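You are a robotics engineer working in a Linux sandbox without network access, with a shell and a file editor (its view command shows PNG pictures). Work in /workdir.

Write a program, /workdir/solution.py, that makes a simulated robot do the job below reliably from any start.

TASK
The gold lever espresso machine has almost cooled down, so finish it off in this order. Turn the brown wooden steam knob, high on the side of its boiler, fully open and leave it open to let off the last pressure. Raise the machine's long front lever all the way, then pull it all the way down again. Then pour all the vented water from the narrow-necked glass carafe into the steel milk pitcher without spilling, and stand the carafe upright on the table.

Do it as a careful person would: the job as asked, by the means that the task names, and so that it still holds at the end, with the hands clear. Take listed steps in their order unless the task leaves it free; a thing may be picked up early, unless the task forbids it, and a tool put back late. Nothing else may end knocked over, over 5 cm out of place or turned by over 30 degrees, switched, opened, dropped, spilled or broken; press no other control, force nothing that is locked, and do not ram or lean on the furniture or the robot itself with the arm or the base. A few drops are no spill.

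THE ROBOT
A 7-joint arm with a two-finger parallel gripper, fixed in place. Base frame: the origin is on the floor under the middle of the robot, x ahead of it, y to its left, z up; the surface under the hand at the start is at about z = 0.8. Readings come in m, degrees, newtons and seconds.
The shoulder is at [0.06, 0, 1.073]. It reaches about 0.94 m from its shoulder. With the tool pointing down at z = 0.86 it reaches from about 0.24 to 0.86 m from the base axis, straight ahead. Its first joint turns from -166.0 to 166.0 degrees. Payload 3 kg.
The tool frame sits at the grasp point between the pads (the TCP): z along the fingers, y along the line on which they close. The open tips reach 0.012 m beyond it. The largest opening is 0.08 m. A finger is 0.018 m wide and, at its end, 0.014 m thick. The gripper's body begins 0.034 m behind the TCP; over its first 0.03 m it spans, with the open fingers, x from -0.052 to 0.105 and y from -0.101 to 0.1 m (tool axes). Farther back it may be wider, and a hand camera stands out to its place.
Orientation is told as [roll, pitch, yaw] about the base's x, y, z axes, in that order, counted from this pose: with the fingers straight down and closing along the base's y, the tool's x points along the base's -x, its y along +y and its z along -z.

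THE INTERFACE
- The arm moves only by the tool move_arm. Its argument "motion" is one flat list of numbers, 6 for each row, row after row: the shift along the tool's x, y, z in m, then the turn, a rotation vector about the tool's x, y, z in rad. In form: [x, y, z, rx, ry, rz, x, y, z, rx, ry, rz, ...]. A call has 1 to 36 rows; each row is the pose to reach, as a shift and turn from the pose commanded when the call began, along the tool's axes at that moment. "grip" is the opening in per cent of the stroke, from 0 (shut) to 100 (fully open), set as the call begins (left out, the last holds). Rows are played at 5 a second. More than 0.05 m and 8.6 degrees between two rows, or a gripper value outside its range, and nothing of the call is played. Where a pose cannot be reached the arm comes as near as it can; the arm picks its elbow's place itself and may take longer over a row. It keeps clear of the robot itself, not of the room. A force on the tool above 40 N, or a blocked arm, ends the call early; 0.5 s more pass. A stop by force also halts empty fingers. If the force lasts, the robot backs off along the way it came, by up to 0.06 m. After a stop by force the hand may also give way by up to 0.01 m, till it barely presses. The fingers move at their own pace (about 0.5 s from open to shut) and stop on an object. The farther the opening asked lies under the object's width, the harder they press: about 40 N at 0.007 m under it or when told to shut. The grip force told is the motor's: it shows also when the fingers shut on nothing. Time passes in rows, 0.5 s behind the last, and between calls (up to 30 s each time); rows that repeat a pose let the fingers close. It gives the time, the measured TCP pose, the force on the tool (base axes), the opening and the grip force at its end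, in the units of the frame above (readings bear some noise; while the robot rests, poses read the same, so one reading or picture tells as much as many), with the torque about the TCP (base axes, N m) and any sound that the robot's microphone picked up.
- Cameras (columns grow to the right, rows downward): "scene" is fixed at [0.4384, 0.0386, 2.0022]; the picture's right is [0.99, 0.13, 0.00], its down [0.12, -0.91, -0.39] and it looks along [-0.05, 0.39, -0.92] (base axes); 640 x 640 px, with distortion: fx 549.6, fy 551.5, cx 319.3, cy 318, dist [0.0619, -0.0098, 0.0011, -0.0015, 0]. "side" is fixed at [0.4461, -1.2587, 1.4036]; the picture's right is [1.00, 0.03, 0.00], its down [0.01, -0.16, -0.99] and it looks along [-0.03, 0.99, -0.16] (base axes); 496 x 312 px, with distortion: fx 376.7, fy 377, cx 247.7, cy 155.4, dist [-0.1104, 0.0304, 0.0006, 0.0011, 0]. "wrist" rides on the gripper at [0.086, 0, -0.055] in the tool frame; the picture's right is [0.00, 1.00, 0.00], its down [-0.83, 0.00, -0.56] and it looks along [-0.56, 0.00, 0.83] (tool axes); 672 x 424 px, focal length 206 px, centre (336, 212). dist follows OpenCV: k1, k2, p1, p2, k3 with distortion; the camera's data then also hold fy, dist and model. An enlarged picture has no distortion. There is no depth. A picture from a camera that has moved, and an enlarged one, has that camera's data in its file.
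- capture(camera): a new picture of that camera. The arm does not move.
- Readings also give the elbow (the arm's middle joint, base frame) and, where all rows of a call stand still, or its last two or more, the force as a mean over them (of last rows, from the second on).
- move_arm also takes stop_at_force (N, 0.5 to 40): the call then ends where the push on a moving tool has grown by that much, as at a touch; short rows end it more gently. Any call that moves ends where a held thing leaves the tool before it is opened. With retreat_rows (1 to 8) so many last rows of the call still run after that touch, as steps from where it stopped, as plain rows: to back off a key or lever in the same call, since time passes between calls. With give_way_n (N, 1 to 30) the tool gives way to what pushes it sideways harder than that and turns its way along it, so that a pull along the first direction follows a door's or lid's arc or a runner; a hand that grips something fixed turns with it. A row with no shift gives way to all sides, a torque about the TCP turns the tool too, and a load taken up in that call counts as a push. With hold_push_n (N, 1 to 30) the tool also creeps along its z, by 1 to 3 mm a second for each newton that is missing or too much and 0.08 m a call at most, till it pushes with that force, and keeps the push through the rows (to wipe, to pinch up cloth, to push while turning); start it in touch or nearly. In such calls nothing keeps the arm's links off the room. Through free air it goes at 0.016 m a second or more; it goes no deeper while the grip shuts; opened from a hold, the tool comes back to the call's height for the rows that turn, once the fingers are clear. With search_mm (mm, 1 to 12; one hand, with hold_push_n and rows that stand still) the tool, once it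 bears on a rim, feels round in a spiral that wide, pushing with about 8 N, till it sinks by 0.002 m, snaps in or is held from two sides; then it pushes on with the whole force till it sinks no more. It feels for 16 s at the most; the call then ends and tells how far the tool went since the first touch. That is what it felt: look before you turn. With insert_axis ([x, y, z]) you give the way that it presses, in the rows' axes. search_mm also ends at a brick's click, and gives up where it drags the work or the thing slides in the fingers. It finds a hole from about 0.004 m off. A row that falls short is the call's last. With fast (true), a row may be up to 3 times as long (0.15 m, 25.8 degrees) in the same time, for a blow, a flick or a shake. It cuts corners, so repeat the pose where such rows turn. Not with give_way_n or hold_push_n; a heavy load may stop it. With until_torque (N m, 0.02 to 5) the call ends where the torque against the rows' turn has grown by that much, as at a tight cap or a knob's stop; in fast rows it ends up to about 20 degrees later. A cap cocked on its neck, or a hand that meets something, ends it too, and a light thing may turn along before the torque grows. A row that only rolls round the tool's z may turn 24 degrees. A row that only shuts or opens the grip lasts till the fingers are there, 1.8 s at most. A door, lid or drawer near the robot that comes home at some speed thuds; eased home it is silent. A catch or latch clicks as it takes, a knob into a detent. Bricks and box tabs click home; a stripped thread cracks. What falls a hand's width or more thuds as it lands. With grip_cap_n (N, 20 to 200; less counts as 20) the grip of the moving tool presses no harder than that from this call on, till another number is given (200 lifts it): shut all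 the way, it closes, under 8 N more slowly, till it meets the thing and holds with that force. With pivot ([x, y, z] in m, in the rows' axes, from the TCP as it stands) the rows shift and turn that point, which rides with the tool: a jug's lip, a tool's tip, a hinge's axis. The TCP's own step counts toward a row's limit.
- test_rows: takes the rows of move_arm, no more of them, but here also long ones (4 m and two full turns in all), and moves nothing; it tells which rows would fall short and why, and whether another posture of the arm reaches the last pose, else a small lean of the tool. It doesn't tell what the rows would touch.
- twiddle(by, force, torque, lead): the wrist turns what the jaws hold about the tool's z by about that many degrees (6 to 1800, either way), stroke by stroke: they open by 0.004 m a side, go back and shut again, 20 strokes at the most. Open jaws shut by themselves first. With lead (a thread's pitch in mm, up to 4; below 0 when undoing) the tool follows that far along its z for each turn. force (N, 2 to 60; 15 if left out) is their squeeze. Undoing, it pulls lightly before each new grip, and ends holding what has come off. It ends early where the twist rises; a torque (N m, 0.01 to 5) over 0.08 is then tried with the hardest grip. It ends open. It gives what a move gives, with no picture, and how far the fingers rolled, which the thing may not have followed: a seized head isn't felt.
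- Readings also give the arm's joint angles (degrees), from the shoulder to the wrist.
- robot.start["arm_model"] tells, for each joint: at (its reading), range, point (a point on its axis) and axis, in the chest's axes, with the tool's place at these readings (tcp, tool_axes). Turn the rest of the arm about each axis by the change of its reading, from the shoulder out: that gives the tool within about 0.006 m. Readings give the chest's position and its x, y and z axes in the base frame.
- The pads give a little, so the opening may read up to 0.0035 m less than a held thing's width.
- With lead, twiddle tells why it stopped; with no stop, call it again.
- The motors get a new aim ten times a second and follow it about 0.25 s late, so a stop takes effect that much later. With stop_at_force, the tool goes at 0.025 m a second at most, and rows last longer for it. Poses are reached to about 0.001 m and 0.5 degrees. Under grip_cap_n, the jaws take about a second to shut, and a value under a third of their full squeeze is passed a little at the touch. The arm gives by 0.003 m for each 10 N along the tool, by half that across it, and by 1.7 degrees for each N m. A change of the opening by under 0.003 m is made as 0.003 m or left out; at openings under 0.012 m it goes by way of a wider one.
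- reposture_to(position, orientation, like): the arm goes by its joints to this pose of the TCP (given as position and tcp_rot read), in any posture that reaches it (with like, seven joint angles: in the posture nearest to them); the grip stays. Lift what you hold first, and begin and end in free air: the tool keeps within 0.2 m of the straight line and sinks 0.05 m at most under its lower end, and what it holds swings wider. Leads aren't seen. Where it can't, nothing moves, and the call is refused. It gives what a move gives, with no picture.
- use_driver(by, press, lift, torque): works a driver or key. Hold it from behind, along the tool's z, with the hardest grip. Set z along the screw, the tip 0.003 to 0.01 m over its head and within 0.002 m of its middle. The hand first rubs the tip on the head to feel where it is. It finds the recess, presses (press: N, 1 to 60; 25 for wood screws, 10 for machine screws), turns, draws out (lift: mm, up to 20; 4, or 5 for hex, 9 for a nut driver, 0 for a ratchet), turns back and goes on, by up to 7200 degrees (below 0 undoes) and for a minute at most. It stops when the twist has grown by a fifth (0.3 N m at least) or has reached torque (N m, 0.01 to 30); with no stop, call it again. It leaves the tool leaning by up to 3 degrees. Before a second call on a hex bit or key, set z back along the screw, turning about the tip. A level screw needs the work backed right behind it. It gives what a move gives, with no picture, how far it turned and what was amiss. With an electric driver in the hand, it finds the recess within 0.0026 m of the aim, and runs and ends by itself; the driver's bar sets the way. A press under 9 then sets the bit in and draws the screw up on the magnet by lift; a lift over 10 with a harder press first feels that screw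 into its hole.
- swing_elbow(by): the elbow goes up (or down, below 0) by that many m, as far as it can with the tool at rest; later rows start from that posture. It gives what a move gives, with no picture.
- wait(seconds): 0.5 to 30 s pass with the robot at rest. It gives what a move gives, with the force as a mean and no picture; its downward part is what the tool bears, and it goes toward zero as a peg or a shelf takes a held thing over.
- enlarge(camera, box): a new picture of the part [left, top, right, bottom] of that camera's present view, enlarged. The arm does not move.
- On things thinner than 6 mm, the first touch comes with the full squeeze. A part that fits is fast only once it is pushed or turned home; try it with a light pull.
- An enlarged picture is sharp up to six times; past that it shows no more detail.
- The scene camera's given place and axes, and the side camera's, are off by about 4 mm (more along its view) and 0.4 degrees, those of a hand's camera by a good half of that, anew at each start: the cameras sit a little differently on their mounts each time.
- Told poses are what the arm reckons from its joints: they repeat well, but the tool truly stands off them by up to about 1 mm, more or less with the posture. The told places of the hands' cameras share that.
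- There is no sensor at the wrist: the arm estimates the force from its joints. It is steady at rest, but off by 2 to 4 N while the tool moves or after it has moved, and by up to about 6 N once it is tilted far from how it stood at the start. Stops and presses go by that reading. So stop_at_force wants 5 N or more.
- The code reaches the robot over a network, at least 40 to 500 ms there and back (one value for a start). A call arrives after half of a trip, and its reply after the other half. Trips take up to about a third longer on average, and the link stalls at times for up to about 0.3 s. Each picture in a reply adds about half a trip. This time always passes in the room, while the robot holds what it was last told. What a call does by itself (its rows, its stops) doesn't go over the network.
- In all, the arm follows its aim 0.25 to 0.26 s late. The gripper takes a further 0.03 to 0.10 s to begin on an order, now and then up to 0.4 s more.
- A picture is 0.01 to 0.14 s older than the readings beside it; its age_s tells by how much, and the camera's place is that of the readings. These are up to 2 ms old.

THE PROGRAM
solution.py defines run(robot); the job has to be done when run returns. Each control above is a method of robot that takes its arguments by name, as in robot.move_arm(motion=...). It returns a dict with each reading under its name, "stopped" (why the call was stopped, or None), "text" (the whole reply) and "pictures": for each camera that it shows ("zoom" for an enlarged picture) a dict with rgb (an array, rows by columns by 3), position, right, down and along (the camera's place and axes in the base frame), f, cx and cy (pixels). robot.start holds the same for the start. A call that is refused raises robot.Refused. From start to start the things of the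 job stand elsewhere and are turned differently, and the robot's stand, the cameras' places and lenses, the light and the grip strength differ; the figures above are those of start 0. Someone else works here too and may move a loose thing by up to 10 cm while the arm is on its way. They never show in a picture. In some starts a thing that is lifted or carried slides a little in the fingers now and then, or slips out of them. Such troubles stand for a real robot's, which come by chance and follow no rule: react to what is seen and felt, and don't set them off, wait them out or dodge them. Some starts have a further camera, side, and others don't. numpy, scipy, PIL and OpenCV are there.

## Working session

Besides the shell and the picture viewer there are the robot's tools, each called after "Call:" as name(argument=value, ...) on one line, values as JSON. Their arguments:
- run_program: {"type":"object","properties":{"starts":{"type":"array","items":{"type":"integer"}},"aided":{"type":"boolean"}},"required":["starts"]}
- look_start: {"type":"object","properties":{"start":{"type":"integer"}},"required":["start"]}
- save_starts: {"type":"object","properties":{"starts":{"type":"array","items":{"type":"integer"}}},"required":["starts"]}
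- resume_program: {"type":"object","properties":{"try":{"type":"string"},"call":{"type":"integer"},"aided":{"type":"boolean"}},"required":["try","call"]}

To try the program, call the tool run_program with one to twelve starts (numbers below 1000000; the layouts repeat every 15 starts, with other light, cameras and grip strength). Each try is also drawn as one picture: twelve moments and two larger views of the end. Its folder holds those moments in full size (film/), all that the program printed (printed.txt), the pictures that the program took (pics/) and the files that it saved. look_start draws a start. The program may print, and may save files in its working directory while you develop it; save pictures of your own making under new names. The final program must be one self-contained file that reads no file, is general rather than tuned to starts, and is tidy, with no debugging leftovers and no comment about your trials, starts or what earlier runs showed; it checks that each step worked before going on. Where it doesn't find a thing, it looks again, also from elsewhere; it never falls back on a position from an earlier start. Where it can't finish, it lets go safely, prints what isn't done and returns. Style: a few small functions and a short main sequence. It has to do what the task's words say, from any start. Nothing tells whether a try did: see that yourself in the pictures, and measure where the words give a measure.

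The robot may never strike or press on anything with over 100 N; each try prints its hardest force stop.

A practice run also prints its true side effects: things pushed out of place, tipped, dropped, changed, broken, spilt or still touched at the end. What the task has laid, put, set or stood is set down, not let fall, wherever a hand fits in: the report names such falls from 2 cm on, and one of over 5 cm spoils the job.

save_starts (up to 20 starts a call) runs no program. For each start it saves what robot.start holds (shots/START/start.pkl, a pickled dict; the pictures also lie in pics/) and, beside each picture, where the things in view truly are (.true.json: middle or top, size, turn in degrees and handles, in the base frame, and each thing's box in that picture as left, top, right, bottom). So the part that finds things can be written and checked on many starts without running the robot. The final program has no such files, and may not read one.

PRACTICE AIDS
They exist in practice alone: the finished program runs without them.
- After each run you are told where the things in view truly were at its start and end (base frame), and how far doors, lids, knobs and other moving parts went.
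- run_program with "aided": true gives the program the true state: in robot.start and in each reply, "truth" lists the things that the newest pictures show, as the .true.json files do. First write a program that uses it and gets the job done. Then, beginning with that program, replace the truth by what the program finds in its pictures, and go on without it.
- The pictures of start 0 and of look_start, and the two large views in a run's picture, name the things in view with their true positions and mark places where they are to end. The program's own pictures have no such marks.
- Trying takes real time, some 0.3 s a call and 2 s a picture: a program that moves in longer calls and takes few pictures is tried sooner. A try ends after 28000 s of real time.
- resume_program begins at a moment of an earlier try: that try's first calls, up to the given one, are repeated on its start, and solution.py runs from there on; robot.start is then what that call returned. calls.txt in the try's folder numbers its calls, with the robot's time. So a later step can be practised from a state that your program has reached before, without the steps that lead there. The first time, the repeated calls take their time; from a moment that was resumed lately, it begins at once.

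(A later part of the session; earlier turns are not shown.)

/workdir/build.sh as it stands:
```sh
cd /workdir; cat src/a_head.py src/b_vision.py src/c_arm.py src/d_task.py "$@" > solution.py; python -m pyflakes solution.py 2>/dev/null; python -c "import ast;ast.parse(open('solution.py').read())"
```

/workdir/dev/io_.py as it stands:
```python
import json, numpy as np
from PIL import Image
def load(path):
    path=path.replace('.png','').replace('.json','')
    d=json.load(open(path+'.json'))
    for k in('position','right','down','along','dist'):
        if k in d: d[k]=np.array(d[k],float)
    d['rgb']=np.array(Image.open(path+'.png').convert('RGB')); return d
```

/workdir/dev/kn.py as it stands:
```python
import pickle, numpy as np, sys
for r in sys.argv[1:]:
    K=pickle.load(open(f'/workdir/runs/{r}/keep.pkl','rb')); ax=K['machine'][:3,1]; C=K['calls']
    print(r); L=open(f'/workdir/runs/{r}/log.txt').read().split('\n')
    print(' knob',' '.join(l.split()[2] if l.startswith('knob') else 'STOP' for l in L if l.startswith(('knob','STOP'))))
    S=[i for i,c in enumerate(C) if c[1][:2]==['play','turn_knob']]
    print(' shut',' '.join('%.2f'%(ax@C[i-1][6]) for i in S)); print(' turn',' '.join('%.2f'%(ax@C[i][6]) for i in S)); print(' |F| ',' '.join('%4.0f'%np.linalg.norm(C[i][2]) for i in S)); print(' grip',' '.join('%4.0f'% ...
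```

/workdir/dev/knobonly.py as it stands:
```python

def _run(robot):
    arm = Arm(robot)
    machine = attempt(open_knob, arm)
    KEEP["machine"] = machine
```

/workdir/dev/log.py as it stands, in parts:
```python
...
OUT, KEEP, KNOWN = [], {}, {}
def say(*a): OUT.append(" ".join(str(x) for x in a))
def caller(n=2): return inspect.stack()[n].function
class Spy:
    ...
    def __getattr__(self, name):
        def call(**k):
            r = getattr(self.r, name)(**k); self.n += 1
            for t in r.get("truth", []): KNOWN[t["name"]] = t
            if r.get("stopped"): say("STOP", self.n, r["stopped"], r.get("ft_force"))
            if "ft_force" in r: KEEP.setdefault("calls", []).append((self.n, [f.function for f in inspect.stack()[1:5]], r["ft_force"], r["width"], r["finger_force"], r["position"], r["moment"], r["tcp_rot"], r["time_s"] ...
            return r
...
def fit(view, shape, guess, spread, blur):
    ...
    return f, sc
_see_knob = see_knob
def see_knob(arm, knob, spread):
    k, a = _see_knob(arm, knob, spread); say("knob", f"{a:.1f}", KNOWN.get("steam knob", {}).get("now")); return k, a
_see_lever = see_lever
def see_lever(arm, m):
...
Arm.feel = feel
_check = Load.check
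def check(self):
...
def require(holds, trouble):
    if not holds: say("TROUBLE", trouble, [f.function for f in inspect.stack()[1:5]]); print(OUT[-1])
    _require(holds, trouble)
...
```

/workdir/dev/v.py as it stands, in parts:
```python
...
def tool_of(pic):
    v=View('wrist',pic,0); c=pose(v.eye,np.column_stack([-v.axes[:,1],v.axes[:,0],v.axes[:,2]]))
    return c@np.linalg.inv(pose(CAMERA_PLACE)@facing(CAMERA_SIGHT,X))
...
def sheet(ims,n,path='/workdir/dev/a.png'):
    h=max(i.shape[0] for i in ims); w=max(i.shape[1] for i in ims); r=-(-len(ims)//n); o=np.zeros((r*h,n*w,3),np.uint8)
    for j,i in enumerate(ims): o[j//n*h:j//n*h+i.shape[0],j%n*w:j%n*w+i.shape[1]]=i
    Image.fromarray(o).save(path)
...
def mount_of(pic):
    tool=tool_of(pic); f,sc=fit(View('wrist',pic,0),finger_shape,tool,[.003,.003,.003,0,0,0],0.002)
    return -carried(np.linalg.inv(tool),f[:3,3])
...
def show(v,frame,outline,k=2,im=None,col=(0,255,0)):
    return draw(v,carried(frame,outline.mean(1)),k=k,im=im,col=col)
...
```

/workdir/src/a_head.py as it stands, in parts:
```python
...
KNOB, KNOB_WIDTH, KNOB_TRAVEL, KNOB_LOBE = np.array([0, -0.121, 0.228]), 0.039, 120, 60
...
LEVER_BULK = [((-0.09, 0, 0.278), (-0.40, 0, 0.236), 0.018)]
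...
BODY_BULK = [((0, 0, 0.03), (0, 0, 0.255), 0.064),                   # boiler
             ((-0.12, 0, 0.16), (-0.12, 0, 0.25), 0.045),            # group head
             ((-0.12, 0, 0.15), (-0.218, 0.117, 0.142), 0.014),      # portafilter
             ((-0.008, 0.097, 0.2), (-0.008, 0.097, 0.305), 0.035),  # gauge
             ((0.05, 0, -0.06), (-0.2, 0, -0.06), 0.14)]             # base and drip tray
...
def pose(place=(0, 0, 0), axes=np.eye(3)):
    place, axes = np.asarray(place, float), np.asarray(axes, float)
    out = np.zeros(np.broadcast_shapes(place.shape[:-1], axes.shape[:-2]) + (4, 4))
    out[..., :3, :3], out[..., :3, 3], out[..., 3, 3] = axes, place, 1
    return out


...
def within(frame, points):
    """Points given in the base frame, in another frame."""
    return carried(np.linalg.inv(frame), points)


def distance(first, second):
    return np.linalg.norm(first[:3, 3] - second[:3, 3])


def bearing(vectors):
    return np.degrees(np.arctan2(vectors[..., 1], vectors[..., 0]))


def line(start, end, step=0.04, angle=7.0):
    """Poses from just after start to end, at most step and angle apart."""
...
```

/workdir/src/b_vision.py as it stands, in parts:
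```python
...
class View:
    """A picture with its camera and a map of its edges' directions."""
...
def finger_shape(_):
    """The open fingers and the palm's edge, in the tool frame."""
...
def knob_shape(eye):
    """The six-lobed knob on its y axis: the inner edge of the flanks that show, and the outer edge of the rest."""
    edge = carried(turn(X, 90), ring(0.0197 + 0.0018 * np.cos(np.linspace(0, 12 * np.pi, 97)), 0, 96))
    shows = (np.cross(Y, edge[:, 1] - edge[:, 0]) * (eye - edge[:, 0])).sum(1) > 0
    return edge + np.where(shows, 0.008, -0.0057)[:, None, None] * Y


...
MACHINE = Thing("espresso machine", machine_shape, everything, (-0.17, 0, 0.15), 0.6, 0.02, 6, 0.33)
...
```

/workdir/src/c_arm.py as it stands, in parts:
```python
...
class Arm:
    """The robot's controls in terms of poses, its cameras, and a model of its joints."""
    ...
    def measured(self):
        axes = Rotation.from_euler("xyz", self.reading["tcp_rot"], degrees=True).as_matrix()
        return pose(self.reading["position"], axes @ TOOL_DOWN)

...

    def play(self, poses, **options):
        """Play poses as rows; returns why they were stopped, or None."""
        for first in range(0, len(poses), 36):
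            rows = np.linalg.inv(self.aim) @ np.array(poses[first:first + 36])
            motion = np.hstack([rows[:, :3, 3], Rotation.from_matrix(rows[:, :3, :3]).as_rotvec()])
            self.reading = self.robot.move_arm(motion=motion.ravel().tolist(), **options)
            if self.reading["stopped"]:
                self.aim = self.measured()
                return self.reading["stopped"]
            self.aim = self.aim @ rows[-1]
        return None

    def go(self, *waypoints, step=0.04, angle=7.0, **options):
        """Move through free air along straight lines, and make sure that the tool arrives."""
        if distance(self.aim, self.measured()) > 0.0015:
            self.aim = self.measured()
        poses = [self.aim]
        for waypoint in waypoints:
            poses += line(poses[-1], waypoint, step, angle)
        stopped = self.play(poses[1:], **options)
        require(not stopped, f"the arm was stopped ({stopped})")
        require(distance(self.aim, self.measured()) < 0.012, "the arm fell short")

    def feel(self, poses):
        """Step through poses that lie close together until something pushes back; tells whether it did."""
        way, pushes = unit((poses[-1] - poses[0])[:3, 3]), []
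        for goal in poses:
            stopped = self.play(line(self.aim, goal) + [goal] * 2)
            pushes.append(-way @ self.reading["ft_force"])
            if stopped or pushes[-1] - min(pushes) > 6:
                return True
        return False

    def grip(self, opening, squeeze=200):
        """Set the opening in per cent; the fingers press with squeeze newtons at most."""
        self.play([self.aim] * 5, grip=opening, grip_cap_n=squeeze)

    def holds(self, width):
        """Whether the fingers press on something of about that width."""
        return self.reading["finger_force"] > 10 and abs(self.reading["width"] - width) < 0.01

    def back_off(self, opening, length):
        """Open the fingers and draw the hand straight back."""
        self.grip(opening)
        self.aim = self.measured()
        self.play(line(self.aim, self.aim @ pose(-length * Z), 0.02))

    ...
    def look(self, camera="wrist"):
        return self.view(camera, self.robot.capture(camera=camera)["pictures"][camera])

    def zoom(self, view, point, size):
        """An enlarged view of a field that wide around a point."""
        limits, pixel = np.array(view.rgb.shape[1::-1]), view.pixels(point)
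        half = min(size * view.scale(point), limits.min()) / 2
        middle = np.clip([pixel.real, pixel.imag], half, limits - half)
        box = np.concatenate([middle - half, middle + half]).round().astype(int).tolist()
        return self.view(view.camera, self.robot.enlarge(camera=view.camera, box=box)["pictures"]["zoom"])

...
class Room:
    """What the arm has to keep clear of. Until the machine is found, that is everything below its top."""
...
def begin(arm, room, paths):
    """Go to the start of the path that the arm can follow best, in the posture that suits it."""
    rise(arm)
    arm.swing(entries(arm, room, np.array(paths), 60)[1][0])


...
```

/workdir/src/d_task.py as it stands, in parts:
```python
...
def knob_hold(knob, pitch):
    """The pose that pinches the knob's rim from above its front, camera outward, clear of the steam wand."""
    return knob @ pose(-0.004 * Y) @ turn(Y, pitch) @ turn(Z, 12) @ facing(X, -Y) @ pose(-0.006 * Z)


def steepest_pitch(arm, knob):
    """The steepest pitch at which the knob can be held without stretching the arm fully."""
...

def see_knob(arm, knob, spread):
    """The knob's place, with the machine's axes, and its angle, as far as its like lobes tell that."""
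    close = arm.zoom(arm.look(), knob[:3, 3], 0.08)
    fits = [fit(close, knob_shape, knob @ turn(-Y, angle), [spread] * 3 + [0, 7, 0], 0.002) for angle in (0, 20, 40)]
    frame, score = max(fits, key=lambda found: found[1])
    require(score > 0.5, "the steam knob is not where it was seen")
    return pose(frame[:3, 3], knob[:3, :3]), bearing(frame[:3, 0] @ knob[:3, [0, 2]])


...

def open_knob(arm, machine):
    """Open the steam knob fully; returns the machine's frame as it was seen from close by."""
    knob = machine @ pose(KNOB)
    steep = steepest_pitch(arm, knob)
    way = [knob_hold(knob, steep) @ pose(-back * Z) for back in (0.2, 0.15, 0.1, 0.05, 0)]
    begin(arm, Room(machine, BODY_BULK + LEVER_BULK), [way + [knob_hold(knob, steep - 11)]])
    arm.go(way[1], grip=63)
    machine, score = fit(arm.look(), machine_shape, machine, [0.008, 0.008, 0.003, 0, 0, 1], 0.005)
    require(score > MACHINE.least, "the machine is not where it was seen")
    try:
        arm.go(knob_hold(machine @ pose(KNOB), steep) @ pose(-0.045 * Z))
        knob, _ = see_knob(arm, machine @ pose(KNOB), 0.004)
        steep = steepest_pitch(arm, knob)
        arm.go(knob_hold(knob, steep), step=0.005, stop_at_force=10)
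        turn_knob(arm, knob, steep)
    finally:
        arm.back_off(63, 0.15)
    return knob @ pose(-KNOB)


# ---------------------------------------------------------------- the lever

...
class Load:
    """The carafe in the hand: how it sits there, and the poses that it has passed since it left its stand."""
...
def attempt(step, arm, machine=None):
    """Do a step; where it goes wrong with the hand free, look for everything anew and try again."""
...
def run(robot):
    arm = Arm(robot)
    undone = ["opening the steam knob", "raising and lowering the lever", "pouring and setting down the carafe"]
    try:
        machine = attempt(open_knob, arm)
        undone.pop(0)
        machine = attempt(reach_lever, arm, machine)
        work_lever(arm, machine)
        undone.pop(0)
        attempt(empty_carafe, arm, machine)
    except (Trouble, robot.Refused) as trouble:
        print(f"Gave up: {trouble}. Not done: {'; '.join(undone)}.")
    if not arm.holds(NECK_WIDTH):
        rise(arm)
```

```bash
cd /workdir && python - <<'E'
exec(open('/workdir/dev/v.py').read())
R='/workdir/runs/023_start28/pics/'
import os; print(sorted(f for f in os.listdir(R) if f.endswith('png')))
K=pickle.load(open('/workdir/runs/023_start28/keep.pkl','rb')); m=K['machine']; knob=m@pose(KNOB)
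p=load(R+'002_wrist'); mo=mount_of(p); print('mount',1000*mo)
v=View('wrist',p,tool_of(p)[:3,:3]@mo)
ims=[show(v,tool_of(p),finger_shape(0),k=2)[400:,200:1150]]
for w,zn in (('017_wrist','018_zoom'),('021_wrist','022_zoom')):
    p=load(R+w); t=tool_of(p); z=View('wrist',load(R+zn),t[:3,:3]@mo)
    f,s=fit(z,knob_shape,knob,[.002]*3+[0,7,0],0.002); print(s,1000*within(t,f[:3,3]),1000*within(t,knob[:3,3]))
    im=show(z,knob,knob_shape(within(knob,z.eye)),k=1)
    F=finger_shape(0); F=F-np.sign(F[...,1:2])*Y*0.015
    ims.append(show(z,t,F,k=1,im=im,col=(0,255,255)))
sheet(ims,2)
E
```

```text
['000_scene.png', '000_side.png', '000_wrist.png', '002_wrist.png', '003_scene.png', '004_zoom.png', '007_wrist.png', '008_zoom.png', '009_scene.png', '015_wrist.png', '017_wrist.png', '018_zoom.png', '021_wrist.png', '022_zoom.png', '028_wrist.png', '029_zoom.png', '036_wrist.png', '037_zoom.png', '043_wrist.png', '044_zoom.png']
mount [ 3.9551 -1.4526 -2.7926]
0.7671409239671005 [-5.5107  0.9948 50.4228] [-4.9029  0.1464 50.4764]
0.5911470594408422 [-9.2895  0.2978 10.999 ] [-3.9451 -0.5857  6.8856]
```

View /workdir/dev/a.png

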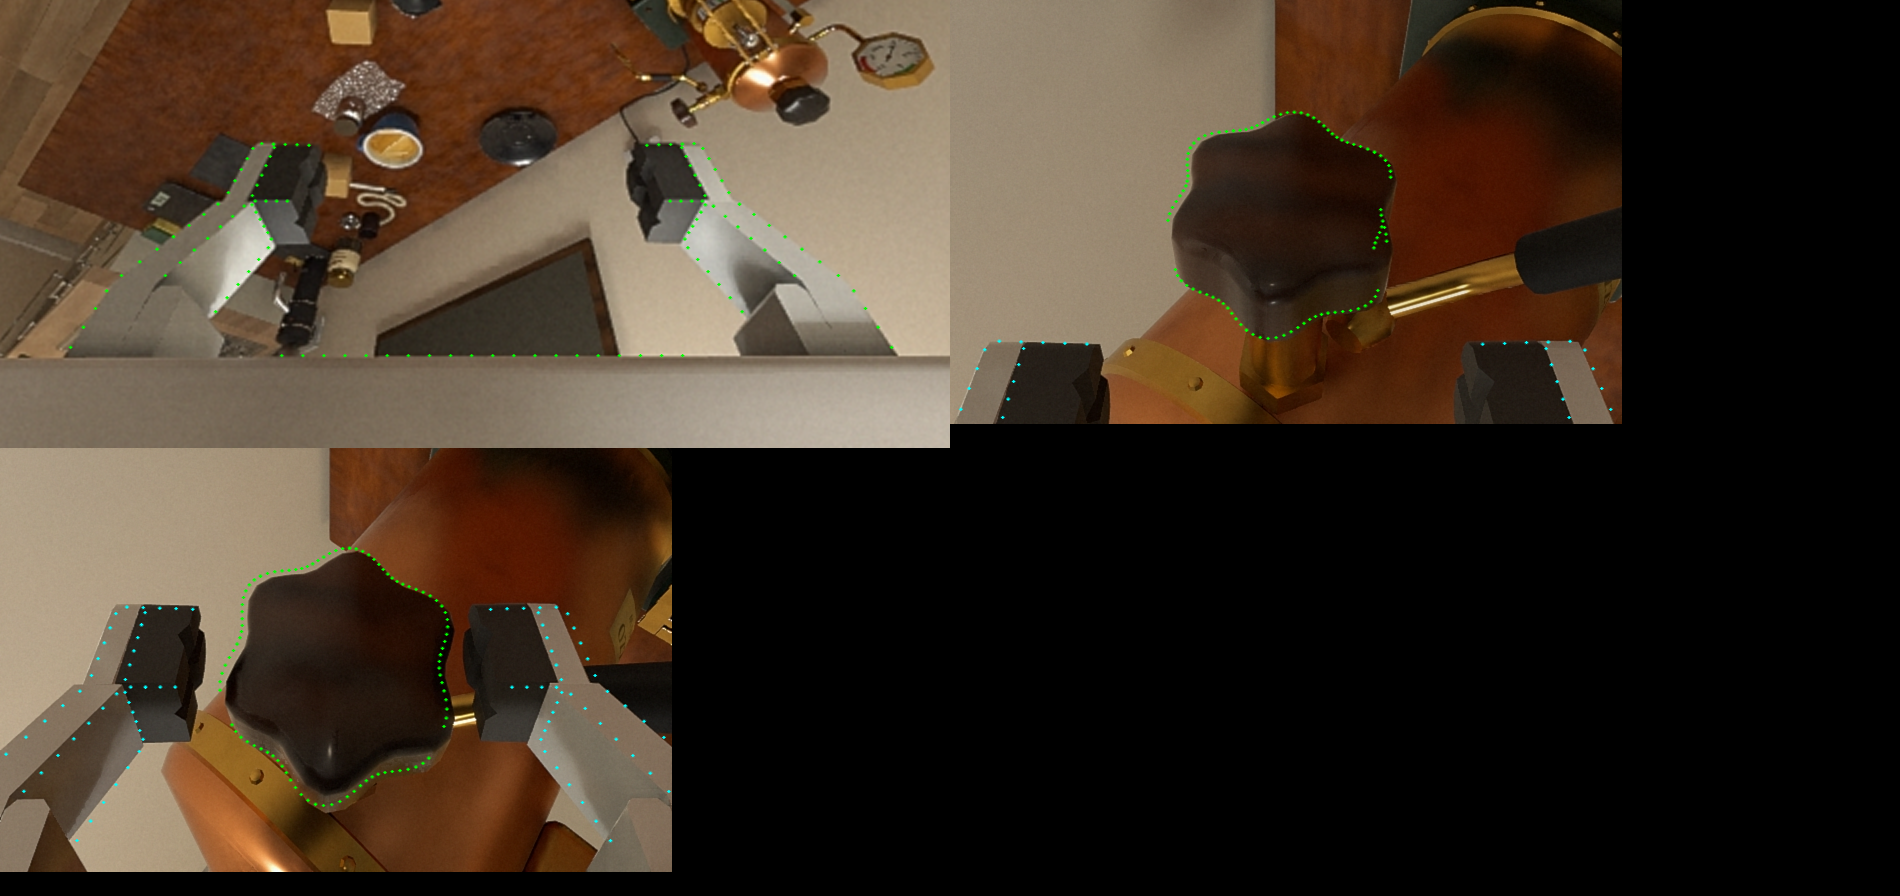

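```bash
cd /workdir && python - <<'E'
exec(open('/workdir/dev/v.py').read())
R='/workdir/runs/023_start28/pics/'
p=load(R+'002_wrist'); mo=mount_of(p); print('mount',1000*mo, p['f'])
for w,half in (('002_wrist',.04),('007_wrist',.04),('015_wrist',.025),('017_wrist',.025),('018_zoom',.025),('021_wrist',.025),('022_zoom',.025),('028_wrist',.025),('029_zoom',.025),('036_wrist',.025),('037_zoom',.025)):
    p=load(R+w)
    if 'wrist' in w: t=tool_of(p)
    z=View('wrist',p,t[:3,:3]@mo)
    F=finger_shape(0); F=F[np.abs(F[:,0,0]-0.018)>1e-4]; F=F-np.sign(F[...,1:2])*Y*(.04-half)
    out=[]
    for sgn in (-1,1):
        G=F[np.sign(F[:,0,1])==sgn]
        f,s=fit(z,lambda e:G,t,[0,.002,0,0,0,0],0.002); out+=[1000*within(t,f[:3,3])[1],s]
    print(w,np.round(out,2),p['f'],p['cx'],p['cy'],np.round(p['along']@t[:3,:3],3))
E
```

```text
mount [ 3.9551 -1.4526 -2.7926] 206.1
002_wrist [ 0.08  0.66 -0.13  0.58] 206.1 336.0 212.0 [-0.563 -0.     0.826]
007_wrist [ 0.08  0.68 -0.13  0.64] 206.1 336.0 212.0 [-0.563  0.     0.826]
015_wrist [ 0.18  0.72 -0.37  0.52] 206.1 336.0 212.0 [-0.563 -0.     0.826]
017_wrist [ 0.23  0.75 -0.21  0.67] 206.1 336.0 212.0 [-0.563  0.     0.826]
018_zoom [-0.38  0.19 -0.1   0.19] 760.0 323.1 121.7 [-0.563 -0.     0.827]
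021_wrist [ 0.23  0.74 -0.23  0.64] 206.1 336.0 212.0 [-0.563 -0.     0.826]
022_zoom [-0.95  0.29 -1.03  0.18] 567.5 327.7 -8.3 [-0.563 -0.     0.826]
028_wrist [ 0.24  0.75 -0.23  0.65] 206.1 336.0 212.0 [-0.563  0.     0.827]
029_zoom [ 0.18  0.46 -0.34  0.35] 560.2 321.1 -8.2 [-0.563 -0.001  0.827]
036_wrist [ 0.14  0.74 -0.21  0.64] 206.1 336.0 212.0 [-0.563  0.     0.826]
037_zoom [ 0.09  0.41 -0.04  0.28] 560.2 308.8 -2.7 [-0.563 -0.     0.827]
```

```bash
cd /workdir && python - <<'E'
exec(open('/workdir/dev/v.py').read())
R='/workdir/runs/023_start28/pics/'
for w,zn in (('007_wrist','008_zoom'),('017_wrist','018_zoom'),('021_wrist','022_zoom'),('028_wrist','029_zoom'),('036_wrist','037_zoom')):
    p,z=load(R+w),load(R+zn); k=z['f']/p['f']
    M=np.array([[k,0,z['cx']-.5-k*(p['cx']-.5)],[0,k,z['cy']-.5-k*(p['cy']-.5)]])
    a=cv2.warpAffine(p['rgb'],M,(672,424),flags=cv2.INTER_CUBIC).mean(-1).astype(np.float32); b=cv2.GaussianBlur(z['rgb'].mean(-1).astype(np.float32),(0,0),k/2)
    _,W=cv2.findTransformECC(a,b,np.eye(2,3,dtype=np.float32),cv2.MOTION_AFFINE)
    print(zn,W.round(4).tolist(),(W@[336,212,1]-[336,212]).round(2), p['position'],z['position'],z['right']-p['right'])
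E
```

```text
008_zoom [[1.0, 0.0007999999797903001, -0.34860000014305115], [-0.0005000000237487257, 1.0002000331878662, 0.06989999860525131]] [-0.18 -0.07] [0.3545 0.4858 1.3403] [0.3542 0.4859 1.3402] [0.0001 0.     0.0004]
018_zoom [[1.0015000104904175, 0.0005000000237487257, -0.08349999785423279], [0.002199999988079071, 0.9998000264167786, -0.9377999901771545]] [ 0.54 -0.26] [0.7148 0.5566 1.0959] [0.7148 0.5565 1.0961] [ 0.0001  0.0002 -0.0002]
022_zoom [[1.0033999681472778, -0.0017999999690800905, 0.7807000279426575], [0.005100000184029341, 0.9990000128746033, 0.005900000222027302]] [1.52 1.49] [0.7262 0.582  1.0624] [0.7269 0.583  1.0625] [ 0.0001  0.0001 -0.0003]
029_zoom [[1.0, -9.999999747378752e-05, 0.23919999599456787], [0.00139999995008111, 0.9987999796867371, -0.29339998960494995]] [ 0.21 -0.07] [0.7271 0.5836 1.0626] [0.7271 0.5835 1.0628] [ 0.0001  0.0003 -0.0005]
037_zoom [[0.9997000098228455, -0.0013000000035390258, 0.6154000163078308], [0.0012000000569969416, 0.9983999729156494, -0.0674000009894371]] [ 0.24 -0.01] [0.7269 0.5848 1.0638] [0.7271 0.5846 1.0639] [ 0.0001  0.0004 -0.0004]
```

```bash
cd /workdir && python - <<'E'
p='src/c_arm.py'; s=open(p).read()
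a=s.index("    def play(self"); b=s.index("    def feel(self")
s=s[:a]+'''    def play(self, poses, **options):
        """Play poses as rows; returns why they were cut short, or None."""
        for first in range(0, len(poses), 36):
            rows = np.linalg.inv(self.aim) @ np.array(poses[first:first + 36])
            motion = np.hstack([rows[:, :3, 3], Rotation.from_matrix(rows[:, :3, :3]).as_rotvec()])
            self.reading = self.robot.move_arm(motion=motion.ravel().tolist(), **options)
            self.aim = self.aim @ rows[-1]
            if self.reading["stopped"] or "out of reach" in self.reading["text"]:
                self.aim = self.measured()
                return self.reading["stopped"] or "out of reach"
        return None

    def go(self, *waypoints, step=0.04, angle=7.0, **options):
        """Move through free air along straight lines, and make sure that the tool arrives."""
        poses = [self.aim]
        for waypoint in waypoints:
            poses += line(poses[-1], waypoint, step, angle)
        stopped = self.play(poses[1:], **options)
        if not stopped and distance(self.aim, self.measured()) > 0.003:
            self.aim = self.measured()
            stopped = self.play(line(self.aim, poses[-1], step, angle), **options)
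        require(not stopped, f"the arm was stopped ({stopped})")
        require(distance(self.aim, self.measured()) < 0.006, "the arm fell short")

'''+s[b:]
s=s.replace('''    def grip(self, opening, squeeze=200):
        """Set the opening in per cent; the fingers press with squeeze newtons at most."""
        self.play([self.aim] * 5, grip=opening, grip_cap_n=squeeze)
''','''    def grip(self, opening):
        self.play([self.aim] * 5, grip=opening)
''')
s=s.replace('''        self.grip(opening)
        self.aim = self.measured()
        self.play(''','''        self.grip(opening)
        self.play(''')
open(p,'w').write(s)
p='src/d_task.py'; s=open(p).read()
a=s.index("def see_knob("); b=s.index("# ---------------------------------------------------------------- the lever")
s=s[:a]+'''class Knob:
    """The steam knob, and how far it has been seen to turn from shut."""

    def __init__(self):
        self.angle = 0

    def see(self, arm, knob, spread):
        """Follow its turn by its lobes, which are all alike; returns its place with the machine's axes."""
        close = arm.zoom(arm.look(), knob[:3, 3], 0.08)
        fits = [fit(close, knob_shape, knob @ turn(-Y, angle), [spread] * 3 + [0, 7, 0], 0.002)
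                for angle in (0, 20, 40)]
        frame, score = max(fits, key=lambda found: found[1])
        require(score > 0.5, "the steam knob is not where it was seen")
        self.angle += (bearing(frame[:3, 0] @ knob[:3, [0, 2]]) - self.angle + 20) % KNOB_LOBE - 20
        return pose(frame[:3, 3], knob[:3, :3])

    def turn(self, arm, knob, steep):
        """Turn it stroke by stroke, until it is seen to be fully open and to go no further."""
        idle = 0
        while idle == 0 or self.angle < KNOB_TRAVEL - 2:
            require(idle < 4, "the steam knob sticks")
            before, length = self.angle, np.clip(KNOB_TRAVEL + 5 - self.angle, 8, max(9, steep - 40))
            arm.grip(0)
            require(arm.holds(KNOB_WIDTH), "the fingers missed the steam knob")
            arm.play([knob_hold(knob, steep - part) for part in np.linspace(0, length, 16)], until_torque=0.7)
            arm.grip(63)
            arm.go(knob_hold(knob, steep), angle=4)
            self.see(arm, knob, 0.001)
            idle = idle + 1 if self.angle - before < 1.5 else 0

    def open(self, arm, machine):
        """Open it fully; returns the machine's frame as it was seen from close by."""
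        knob = machine @ pose(KNOB)
        steep = steepest_pitch(arm, knob)
        way = [knob_hold(knob, steep) @ pose(-back * Z) for back in (0.2, 0.15, 0.1, 0.05, 0)]
        begin(arm, Room(machine, BODY_BULK + LEVER_BULK), [way + [knob_hold(knob, steep - 11)]])
        arm.go(way[1], grip=63)
        machine, score = fit(arm.look(), machine_shape, machine, [0.008, 0.008, 0.003, 0, 0, 1], 0.005)
        require(score > MACHINE.least, "the machine is not where it was seen")
        try:
            arm.go(knob_hold(machine @ pose(KNOB), steep) @ pose(-0.045 * Z))
            knob = self.see(arm, machine @ pose(KNOB), 0.004)
            steep = steepest_pitch(arm, knob)
            arm.go(knob_hold(knob, steep), step=0.005, stop_at_force=10)
            self.turn(arm, knob, steep)
        finally:
            arm.back_off(63, 0.15)
        return knob @ pose(-KNOB)


'''+s[b:]
s=s.replace("attempt(open_knob, arm)","attempt(Knob().open, arm)")
open(p,'w').write(s)
p='dev/log.py'; s=open(p).read()
a=s.index("_see_knob = see_knob"); b=s.index("_see_lever =")
s=s[:a]+'''_see = Knob.see
def see(self, arm, knob, spread):
    k = _see(self, arm, knob, spread); say("knob", f"{self.angle:.1f}", KNOWN.get("steam knob", {}).get("now"), 1000 * within(arm.measured(), k[:3, 3])); return k
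Knob.see = see
'''+s[b:]
s=s.replace('''            if "ft_force" in r:''','''            if "out of reach" in r["text"]: say("SHORT", self.n, [l for l in r["text"].split("\\n") if "out of reach" in l]); print(OUT[-1])
            if "ft_force" in r:''')
open(p,'w').write(s)
for p in ('dev/knobonly.py',):
    s=open(p).read().replace("open_knob","Knob().open"); open(p,'w').write(s)
s=open('dev/kn.py').read().replace("'turn_knob'","'turn'"); open('dev/kn.py','w').write(s)
E
sh build.sh dev/log.py dev/knobonly.py
```

```text
(no output)
```

Call:
run_program(starts=[32,25,28,36,38], aided=true)

```text
start 32: the program ran to its end; ended at 159 s after 103 calls; force stops 0; side effects: none; picture: runs/025_start32/film.png
truly, at the start (base frame, m): steam knob middle [0.636, 0.707, 1.028], turned to 0.0 degrees (shut 0.0, open 120.0); brew lever middle [0.337, 0.578, 1.048], turned to -0.0 degrees (shut 0.0, open 62.0); glass carafe middle [0.351, 0.096, 0.871], turned -45.0 degrees; milk pitcher middle [0.546, 0.45, 0.847], turned -23.0 degrees; wooden table top [0.812, 0.176, 0.8], turned -45.0 degrees
truly, at the end (base frame, m): steam knob middle [0.637, 0.708, 1.028], turned to 119.9 degrees (shut 0.0, open 120.0); brew lever middle [0.339, 0.576, 1.048], turned to -0.0 degrees (shut 0.0, open 62.0); glass carafe middle [0.351, 0.096, 0.871], turned -45.0 degrees; milk pitcher middle [0.546, 0.45, 0.847], turned -23.0 degrees; wooden table top [0.812, 0.176, 0.8], turned -45.0 degrees; piston rod middle [0.469, 0.708, 1.072], slid to -0.0 (shut 0.0, open 0.036); steam wand middle [0.6, 0.676, 0.984], turned to -0.0 degrees (shut 0.0, open 55.0); boiler cap middle [0.552, 0.792, 1.094], turned -45.0 degrees; portafilter middle [0.407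, 0.713, 0.949], turned 176.0 degrees; lever espresso machine middle [0.483, 0.738, 0.967], turned -45.0 degrees; drip grate middle [0.443, 0.682, 0.831], turned -45.0 degrees; lever espresso machine plug middle [0.868, 0.741, 0.93], turned -45.0 degrees; drip tray middle [0.443, 0.682, 0.821], turned -45.0 degrees; lever espresso machine cord middle [0.78, 0.787, 0.818]
truly, parts that move: steam knob turns from 0 (shut) to 120 (open) degrees: 0 at the start, 0 to 120 on the way, 119.9 at the end; brew lever turns from 0 (shut) to 62 (open) degrees: -0 at the start, -0 to -0 on the way, -0 at the end; piston rod slides from 0 (shut) to 36 (open) mm: -0 at the start, -0 to -0 on the way, -0 at the end; gauge needle turns from 0 (shut) to 270 (open) degrees: 7.5 at the start, 7.5 to 7.5 on the way, 7.5 at the end; steam wand turns from 0 (shut) to 55 (open) degrees: -0 at the start, -0 to -0 on the way, -0 at the end; dial turns from 0 (shut) to 355 (open) degrees: 0 at the start, 0 to 0 on the way, 0 at the end

start 25: the program ran to its end; ended at 159 s after 83 calls; force stops 0; side effects: none; picture: runs/025_start25/film.png
truly, at the start (base frame, m): steam knob middle [0.707, -0.636, 1.028], turned to 0.0 degrees (shut 0.0, open 120.0); brew lever middle [0.578, -0.337, 1.048], turned to -0.0 degrees (shut 0.0, open 62.0); glass carafe middle [0.056, -0.424, 0.871], turned 124.0 degrees; milk pitcher middle [0.469, -0.725, 0.847], turned -113.0 degrees; wooden table top [0.176, -0.812, 0.8], turned -135.0 degrees
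truly, at the end (base frame, m): steam knob middle [0.707, -0.637, 1.028], turned to 120.0 degrees (shut 0.0, open 120.0); brew lever middle [0.577, -0.338, 1.048], turned to -0.0 degrees (shut 0.0, open 62.0); glass carafe middle [0.056, -0.424, 0.871], turned 124.0 degrees; milk pitcher middle [0.469, -0.725, 0.847], turned -113.0 degrees; wooden table top [0.176, -0.812, 0.8], turned -135.0 degrees; piston rod middle [0.708, -0.468, 1.072], slid to -0.0 (shut 0.0, open 0.036); steam wand middle [0.675, -0.599, 0.984], turned to -0.0 degrees (shut 0.0, open 55.0); boiler cap middle [0.792, -0.552, 1.094], turned -135.0 degrees; portafilter middle [0.714, -0.406, 0.948], turned 85.0 degrees; lever espresso machine middle [0.738, -0.482, 0.967], turned -135.0 degrees; drip grate middle [0.682, -0.442, 0.831], turned -135.0 degrees; lever espresso machine plug middle [0.741, -0.868, 0.93], turned -135.0 degrees; drip tray middle [0.682, -0.442, 0.821], turned -135.0 degrees; lever espresso machine cord middle [0.787, -0.78, 0.818]; espresso cup middle [0.429, -0.358, 0.828], turned 65.0 degrees; espresso cup middle [0.354, -0.411, 0.828], turned 135.0 degrees
truly, parts that move: steam knob turns from 0 (shut) to 120 (open) degrees: 0 at the start, 0 to 120 on the way, 120 at the end; brew lever turns from 0 (shut) to 62 (open) degrees: -0 at the start, -0 to -0 on the way, -0 at the end; piston rod slides from 0 (shut) to 36 (open) mm: -0 at the start, -0 to -0 on the way, -0 at the end; gauge needle turns from 0 (shut) to 270 (open) degrees: 7.5 at the start, 7.5 to 7.5 on the way, 7.5 at the end; steam wand turns from 0 (shut) to 55 (open) degrees: -0 at the start, -0 to -0 on the way, -0 at the end; dial turns from 0 (shut) to 355 (open) degrees: 0 at the start,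 0 to 0 on the way, 0 at the end

start 28: the program ran to its end; ended at 183 s after 103 calls; force stops 0; side effects: none; picture: runs/025_start28/film.png
truly, at the start (base frame, m): steam knob middle [0.672, 0.672, 1.028], turned to 0.0 degrees (shut 0.0, open 120.0); brew lever middle [0.373, 0.542, 1.048], turned to -0.0 degrees (shut 0.0, open 62.0); glass carafe middle [0.361, 0.064, 0.871], turned 143.0 degrees; milk pitcher middle [0.55, 0.263, 0.847], turned 68.0 degrees; wooden table top [0.848, 0.141, 0.8], turned -45.0 degrees
truly, at the end (base frame, m): steam knob middle [0.673, 0.672, 1.028], turned to 120.0 degrees (shut 0.0, open 120.0); brew lever middle [0.374, 0.541, 1.048], turned to -0.0 degrees (shut 0.0, open 62.0); glass carafe middle [0.361, 0.064, 0.871], turned 143.0 degrees; milk pitcher middle [0.55, 0.263, 0.847], turned 68.0 degrees; wooden table top [0.848, 0.141, 0.8], turned -45.0 degrees; steam wand middle [0.635, 0.64, 0.984], turned to -0.0 degrees (shut 0.0, open 55.0); piston rod middle [0.504, 0.673, 1.072], slid to -0.0 (shut 0.0, open 0.036); boiler cap middle [0.587, 0.757, 1.094], turned -45.0 degrees; portafilter middle [0.442, 0.678, 0.949], turned 176.0 degrees; lever espresso machine middle [0.518, 0.702, 0.967], turned -45.0 degrees; drip grate middle [0.478, 0.647, 0.831], turned -45.0 degrees; lever espresso machine plug middle [0.904, 0.706, 0.93], turned -45.0 degrees; drip tray middle [0.478, 0.647, 0.821], turned -45.0 degrees; lever espresso machine cord middle [0.815, 0.752, 0.818]
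truly, parts that move: steam knob turns from 0 (shut) to 120 (open) degrees: 0 at the start, 0 to 120 on the way, 120 at the end; brew lever turns from 0 (shut) to 62 (open) degrees: -0 at the start, -0 to -0 on the way, -0 at the end; piston rod slides from 0 (shut) to 36 (open) mm: -0 at the start, -0 to -0 on the way, -0 at the end; gauge needle turns from 0 (shut) to 270 (open) degrees: 7.5 at the start, 6.4 to 7.5 on the way, 6.4 at the end; steam wand turns from 0 (shut) to 55 (open) degrees: -0 at the start, -0 to -0 on the way, -0 at the end; boiler switch turns from 0 (shut) to 50 (open) degrees: -0 at the start, -0 to -0 on the way, -0 at the end; dial turns from 0 (shut) to 355 (open) degrees: 0 at the start, 0 to 0 on the way, 0 at the end

start 36: the program ran to its end; ended at 126 s after 67 calls; force stops 0; side effects: none; picture: runs/025_start36/film.png
truly, at the start (base frame, m): steam knob middle [0.9, 0.0, 1.028], turned to 0.0 degrees (shut 0.0, open 120.0); brew lever middle [0.597, 0.12, 1.048], turned to -0.0 degrees (shut 0.0, open 62.0); glass carafe middle [0.362, -0.36, 0.871], turned 26.0 degrees; milk pitcher middle [0.601, -0.176, 0.847], turned -93.0 degrees; wooden table top [0.649, -0.5, 0.8], turned -90.0 degrees
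truly, at the end (base frame, m): steam knob middle [0.9, 0.0, 1.028], turned to 120.0 degrees (shut 0.0, open 120.0); brew lever middle [0.597, 0.12, 1.048], turned to -0.0 degrees (shut 0.0, open 62.0); glass carafe middle [0.362, -0.36, 0.871], turned 26.0 degrees; milk pitcher middle [0.601, -0.176, 0.847], turned -93.0 degrees; wooden table top [0.649, -0.5, 0.8], turned -90.0 degrees; steam wand middle [0.851, 0.004, 0.984], turned to -0.0 degrees (shut 0.0, open 55.0); boiler cap middle [0.9, 0.12, 1.094], turned -90.0 degrees; portafilter middle [0.742, 0.168, 0.948], turned 130.0 degrees; lever espresso machine middle [0.813, 0.131, 0.967], turned -90.0 degrees; lever espresso machine plug middle [1.088, -0.14, 0.93], turned -90.0 degrees; drip grate middle [0.745, 0.12, 0.831], turned -90.0 degrees; drip tray middle [0.745, 0.12, 0.821], turned -90.0 degrees; lever espresso machine cord middle [1.058, -0.045, 0.818]
truly, parts that move: steam knob turns from 0 (shut) to 120 (open) degrees: 0 at the start, 0 to 120 on the way, 120 at the end; brew lever turns from 0 (shut) to 62 (open) degrees: -0 at the start, -0 to -0 on the way, -0 at the end; piston rod slides from 0 (shut) to 36 (open) mm: -0 at the start, -0 to -0 on the way, -0 at the end; gauge needle turns from 0 (shut) to 270 (open) degrees: 7.5 at the start, 7.5 to 7.5 on the way, 7.5 at the end; steam wand turns from 0 (shut) to 55 (open) degrees: -0 at the start, -0 to -0 on the way, -0 at the end; boiler switch turns from 0 (shut) to 50 (open) degrees: -0 at the start, -0 to -0 on the way, -0 at the end; dial turns from 0 (shut) to 355 (open) degrees: 0 at the start, 0 to 0 on the way, 0 at the end

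start 38: the program ran to its end; ended at 184 s after 108 calls; force stops 0; side effects: none; picture: runs/025_start38/film.png
truly, at the start (base frame, m): steam knob middle [0.742, -0.601, 1.028], turned to 0.0 degrees (shut 0.0, open 120.0); brew lever middle [0.613, -0.302, 1.048], turned to -0.0 degrees (shut 0.0, open 62.0); glass carafe middle [0.163, -0.315, 0.871], turned -114.0 degrees; milk pitcher middle [0.454, -0.609, 0.847], turned -75.0 degrees; wooden table top [0.211, -0.777, 0.8], turned -135.0 degrees
truly, at the end (base frame, m): steam knob middle [0.743, -0.601, 1.028], turned to 120.0 degrees (shut 0.0, open 120.0); brew lever middle [0.613, -0.302, 1.048], turned to -0.0 degrees (shut 0.0, open 62.0); glass carafe middle [0.163, -0.315, 0.871], turned -114.0 degrees; milk pitcher middle [0.454, -0.609, 0.847], turned -75.0 degrees; wooden table top [0.211, -0.777, 0.8], turned -135.0 degrees; piston rod middle [0.744, -0.433, 1.072], slid to -0.0 (shut 0.0, open 0.036); steam wand middle [0.711, -0.564, 0.984], turned to -0.0 degrees (shut 0.0, open 55.0); boiler cap middle [0.827, -0.516, 1.094], turned -135.0 degrees; portafilter middle [0.749, -0.37, 0.949], turned 85.0 degrees; lever espresso machine middle [0.773, -0.447, 0.967], turned -135.0 degrees; drip grate middle [0.718, -0.407, 0.831], turned -135.0 degrees; lever espresso machine plug middle [0.776, -0.833, 0.93], turned -135.0 degrees; drip tray middle [0.718, -0.407, 0.821], turned -135.0 degrees; lever espresso machine cord middle [0.822, -0.745, 0.818]
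truly, parts that move: steam knob turns from 0 (shut) to 120 (open) degrees: 0 at the start, 0 to 120 on the way, 120 at the end; brew lever turns from 0 (shut) to 62 (open) degrees: -0 at the start, -0 to -0 on the way, -0 at the end; piston rod slides from 0 (shut) to 36 (open) mm: -0 at the start, -0 to -0 on the way, -0 at the end; gauge needle turns from 0 (shut) to 270 (open) degrees: 7.5 at the start, 7.5 to 7.5 on the way, 7.5 at the end; steam wand turns from 0 (shut) to 55 (open) degrees: -0 at the start, -0 to -0 on the way, -0 at the end; dial turns from 0 (shut) to 355 (open) degrees: 0 at the start, 0 to 0 on the way, 0 at the end
```

```bash
cd /workdir && python dev/kn.py $(ls runs | grep ^025_); grep -h STOP runs/025_*/log.txt | cut -c1-70 | head -20; grep knob runs/025_start28/log.txt
```

```text
025_start25
 knob 0.0 11.7 23.2 36.0 47.9 59.6 72.7 84.5 95.8 107.7 119.3 STOP 120.0
 shut -0.28 -0.37 -0.44 -0.35 -0.58 -0.15 -0.29 0.11 -0.40 -0.24 -0.42
 turn -0.27 -0.43 -0.09 -0.21 -0.03 -0.22 -0.08 0.14 0.06 -0.12 0.13
 |F|     7    5    6    6    7    5    6    6    5    5    3
 grip   30   30   30   30   31   30   30   30   30   30   30
025_start28
 knob 0.0 10.3 21.3 31.7 40.9 51.6 59.2 70.0 77.1 88.0 95.1 105.9 112.5 120.0 120.0
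 shut -0.09 -0.13 0.04 -0.05 -0.03 0.04 0.03 -0.16 -0.04 0.38 0.04 0.04 0.09 0.27
 turn 0.52 0.28 0.36 0.40 0.24 0.40 0.32 0.38 0.38 0.20 0.21 0.27 0.28 0.38
 |F|     4    4    4    4    4    8    4    8    4    9    4    4    3    4
 grip   29   29   29   29   28   29   29   29   28   29   28   29   29   29
025_start32
 knob 0.0 10.1 21.4 32.5 42.3 STOP 49.1 58.9 68.2 77.7 87.2 96.8 106.1 114.9 STOP 120.0 STOP 119.9
 shut 0.31 -0.06 0.08 -0.17 -0.73 -0.24 -0.20 -0.33 -0.30 -0.34 -0.20 -0.30 -0.37 -0.28
 turn 0.16 0.13 0.14 0.18 -0.40 0.04 0.11 0.32 -0.23 -0.25 -0.29 0.21 0.08 0.03
 |F|     6    7    7    5    4    1    2    3    2    2    3    2    1    3
 grip   38   38   38   38   37   38   38   38   38   38   38   39   38   38
025_start36
 knob 0.0 19.4 38.7 57.6 76.5 94.5 112.9 120.0 120.0
 shut -0.04 0.40 0.11 0.04 -0.04 0.04 0.16 0.24
 turn 0.43 0.59 0.51 0.35 0.47 0.42 0.65 0.42
 |F|     2    4    3    3    5    1    2    6
 grip   24   24   24   24   24   24   24   24
025_start38
 knob 0.0 5.0 14.9 22.8 32.6 40.9 51.3 58.5 68.0 76.6 87.1 94.7 105.1 112.8 120.0 120.0
 shut 0.40 0.27 0.33 0.39 0.40 0.43 0.49 0.11 0.47 0.25 0.30 0.47 0.24 0.38 0.52
 turn 0.61 0.44 0.81 0.54 0.48 0.80 0.71 0.76 0.81 0.52 0.49 0.71 0.42 0.78 0.68
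 |F|     6    4    5    5    5    5    5    6    4    4    4    5    5    5    7
 grip   30   30   29   30   30   30   29   30   30   30   30   30   30   30   30
STOP 77 stopped in row 7: the torque grew by the amount asked; the com
STOP 43 stopped in row 11: the torque grew by the amount asked; the co
STOP 91 stopped in row 11: the torque grew by the amount asked; the co
STOP 97 stopped in row 6: the torque grew by the amount asked; the com
knob 0.2 0.0 [-2.9  0.9 52. ]
knob 10.7 10.3 [-3.  -0.7  6.4]
knob 21.3 21.3 [-2.9 -1.   6.8]
knob 31.9 31.7 [-3.  -0.9  6.7]
knob 40.9 40.9 [-2.4 -1.   6.2]
knob 51.5 51.6 [-2.2 -0.6  7. ]
knob 59.1 59.2 [-2.3 -0.7  6.6]
knob 70.1 70.0 [-2.3 -0.7  5.7]
knob 77.1 77.1 [-2.1 -0.7  6.4]
knob 88.4 88.0 [-2.4 -1.5  6.7]
knob 95.1 95.1 [-1.7 -1.   7.5]
knob 106.0 105.9 [-2.8 -1.4  6.7]
knob 112.7 112.5 [-1.6 -1.1  7.4]
knob 119.9 120.0 [-1.5 -1.8  6.2]
knob 119.8 120.0 [-1.2 -2.   6.6]
```

```bash
cd /workdir && python - <<'E'
p='src/d_task.py'; s=open(p).read()
s=s.replace('''        idle = 0
        while idle == 0 or self.angle < KNOB_TRAVEL - 2:
            require(idle < 4, "the steam knob sticks")
            before, length = self.angle, np.clip(KNOB_TRAVEL + 5 - self.angle, 8, max(9, steep - 40))
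''','''        farthest, idle = self.angle, 0
        while idle == 0 or self.angle < KNOB_TRAVEL - 2:
            require(idle < 4, "the steam knob sticks")
            length = np.clip(KNOB_TRAVEL + 5 - self.angle, 8, max(9, steep - 40))
''')
s=s.replace('''            idle = idle + 1 if self.angle - before < 1.5 else 0
''','''            farthest, idle = (self.angle, 0) if self.angle > farthest + 1.5 else (farthest, idle + 1)
''')
open(p,'w').write(s)
p='src/c_arm.py'; s=open(p).read()
s=s.replace('''            self.aim = self.measured()
            require(not self.reading["stopped"], f"the arm''','''            self.aim = self.measured() if self.reading["stopped"] else tool
            require(not self.reading["stopped"], f"the arm''')
open(p,'w').write(s)
p='dev/log.py'; s=open(p).read()
s=s.replace("_check = Load.check",'''_go = Arm.go
def go(self, *w, **k):
    n = len(KEEP["calls"]); _go(self, *w, **k); KEEP.setdefault("res", []).append((caller(), 1000 * (self.measured() - self.aim)[:3, 3], len(KEEP["calls"]) - n))
Arm.go = go
_check = Load.check''')
open(p,'w').write(s)
E
sh build.sh dev/log.py
```

```text
(no output)
```

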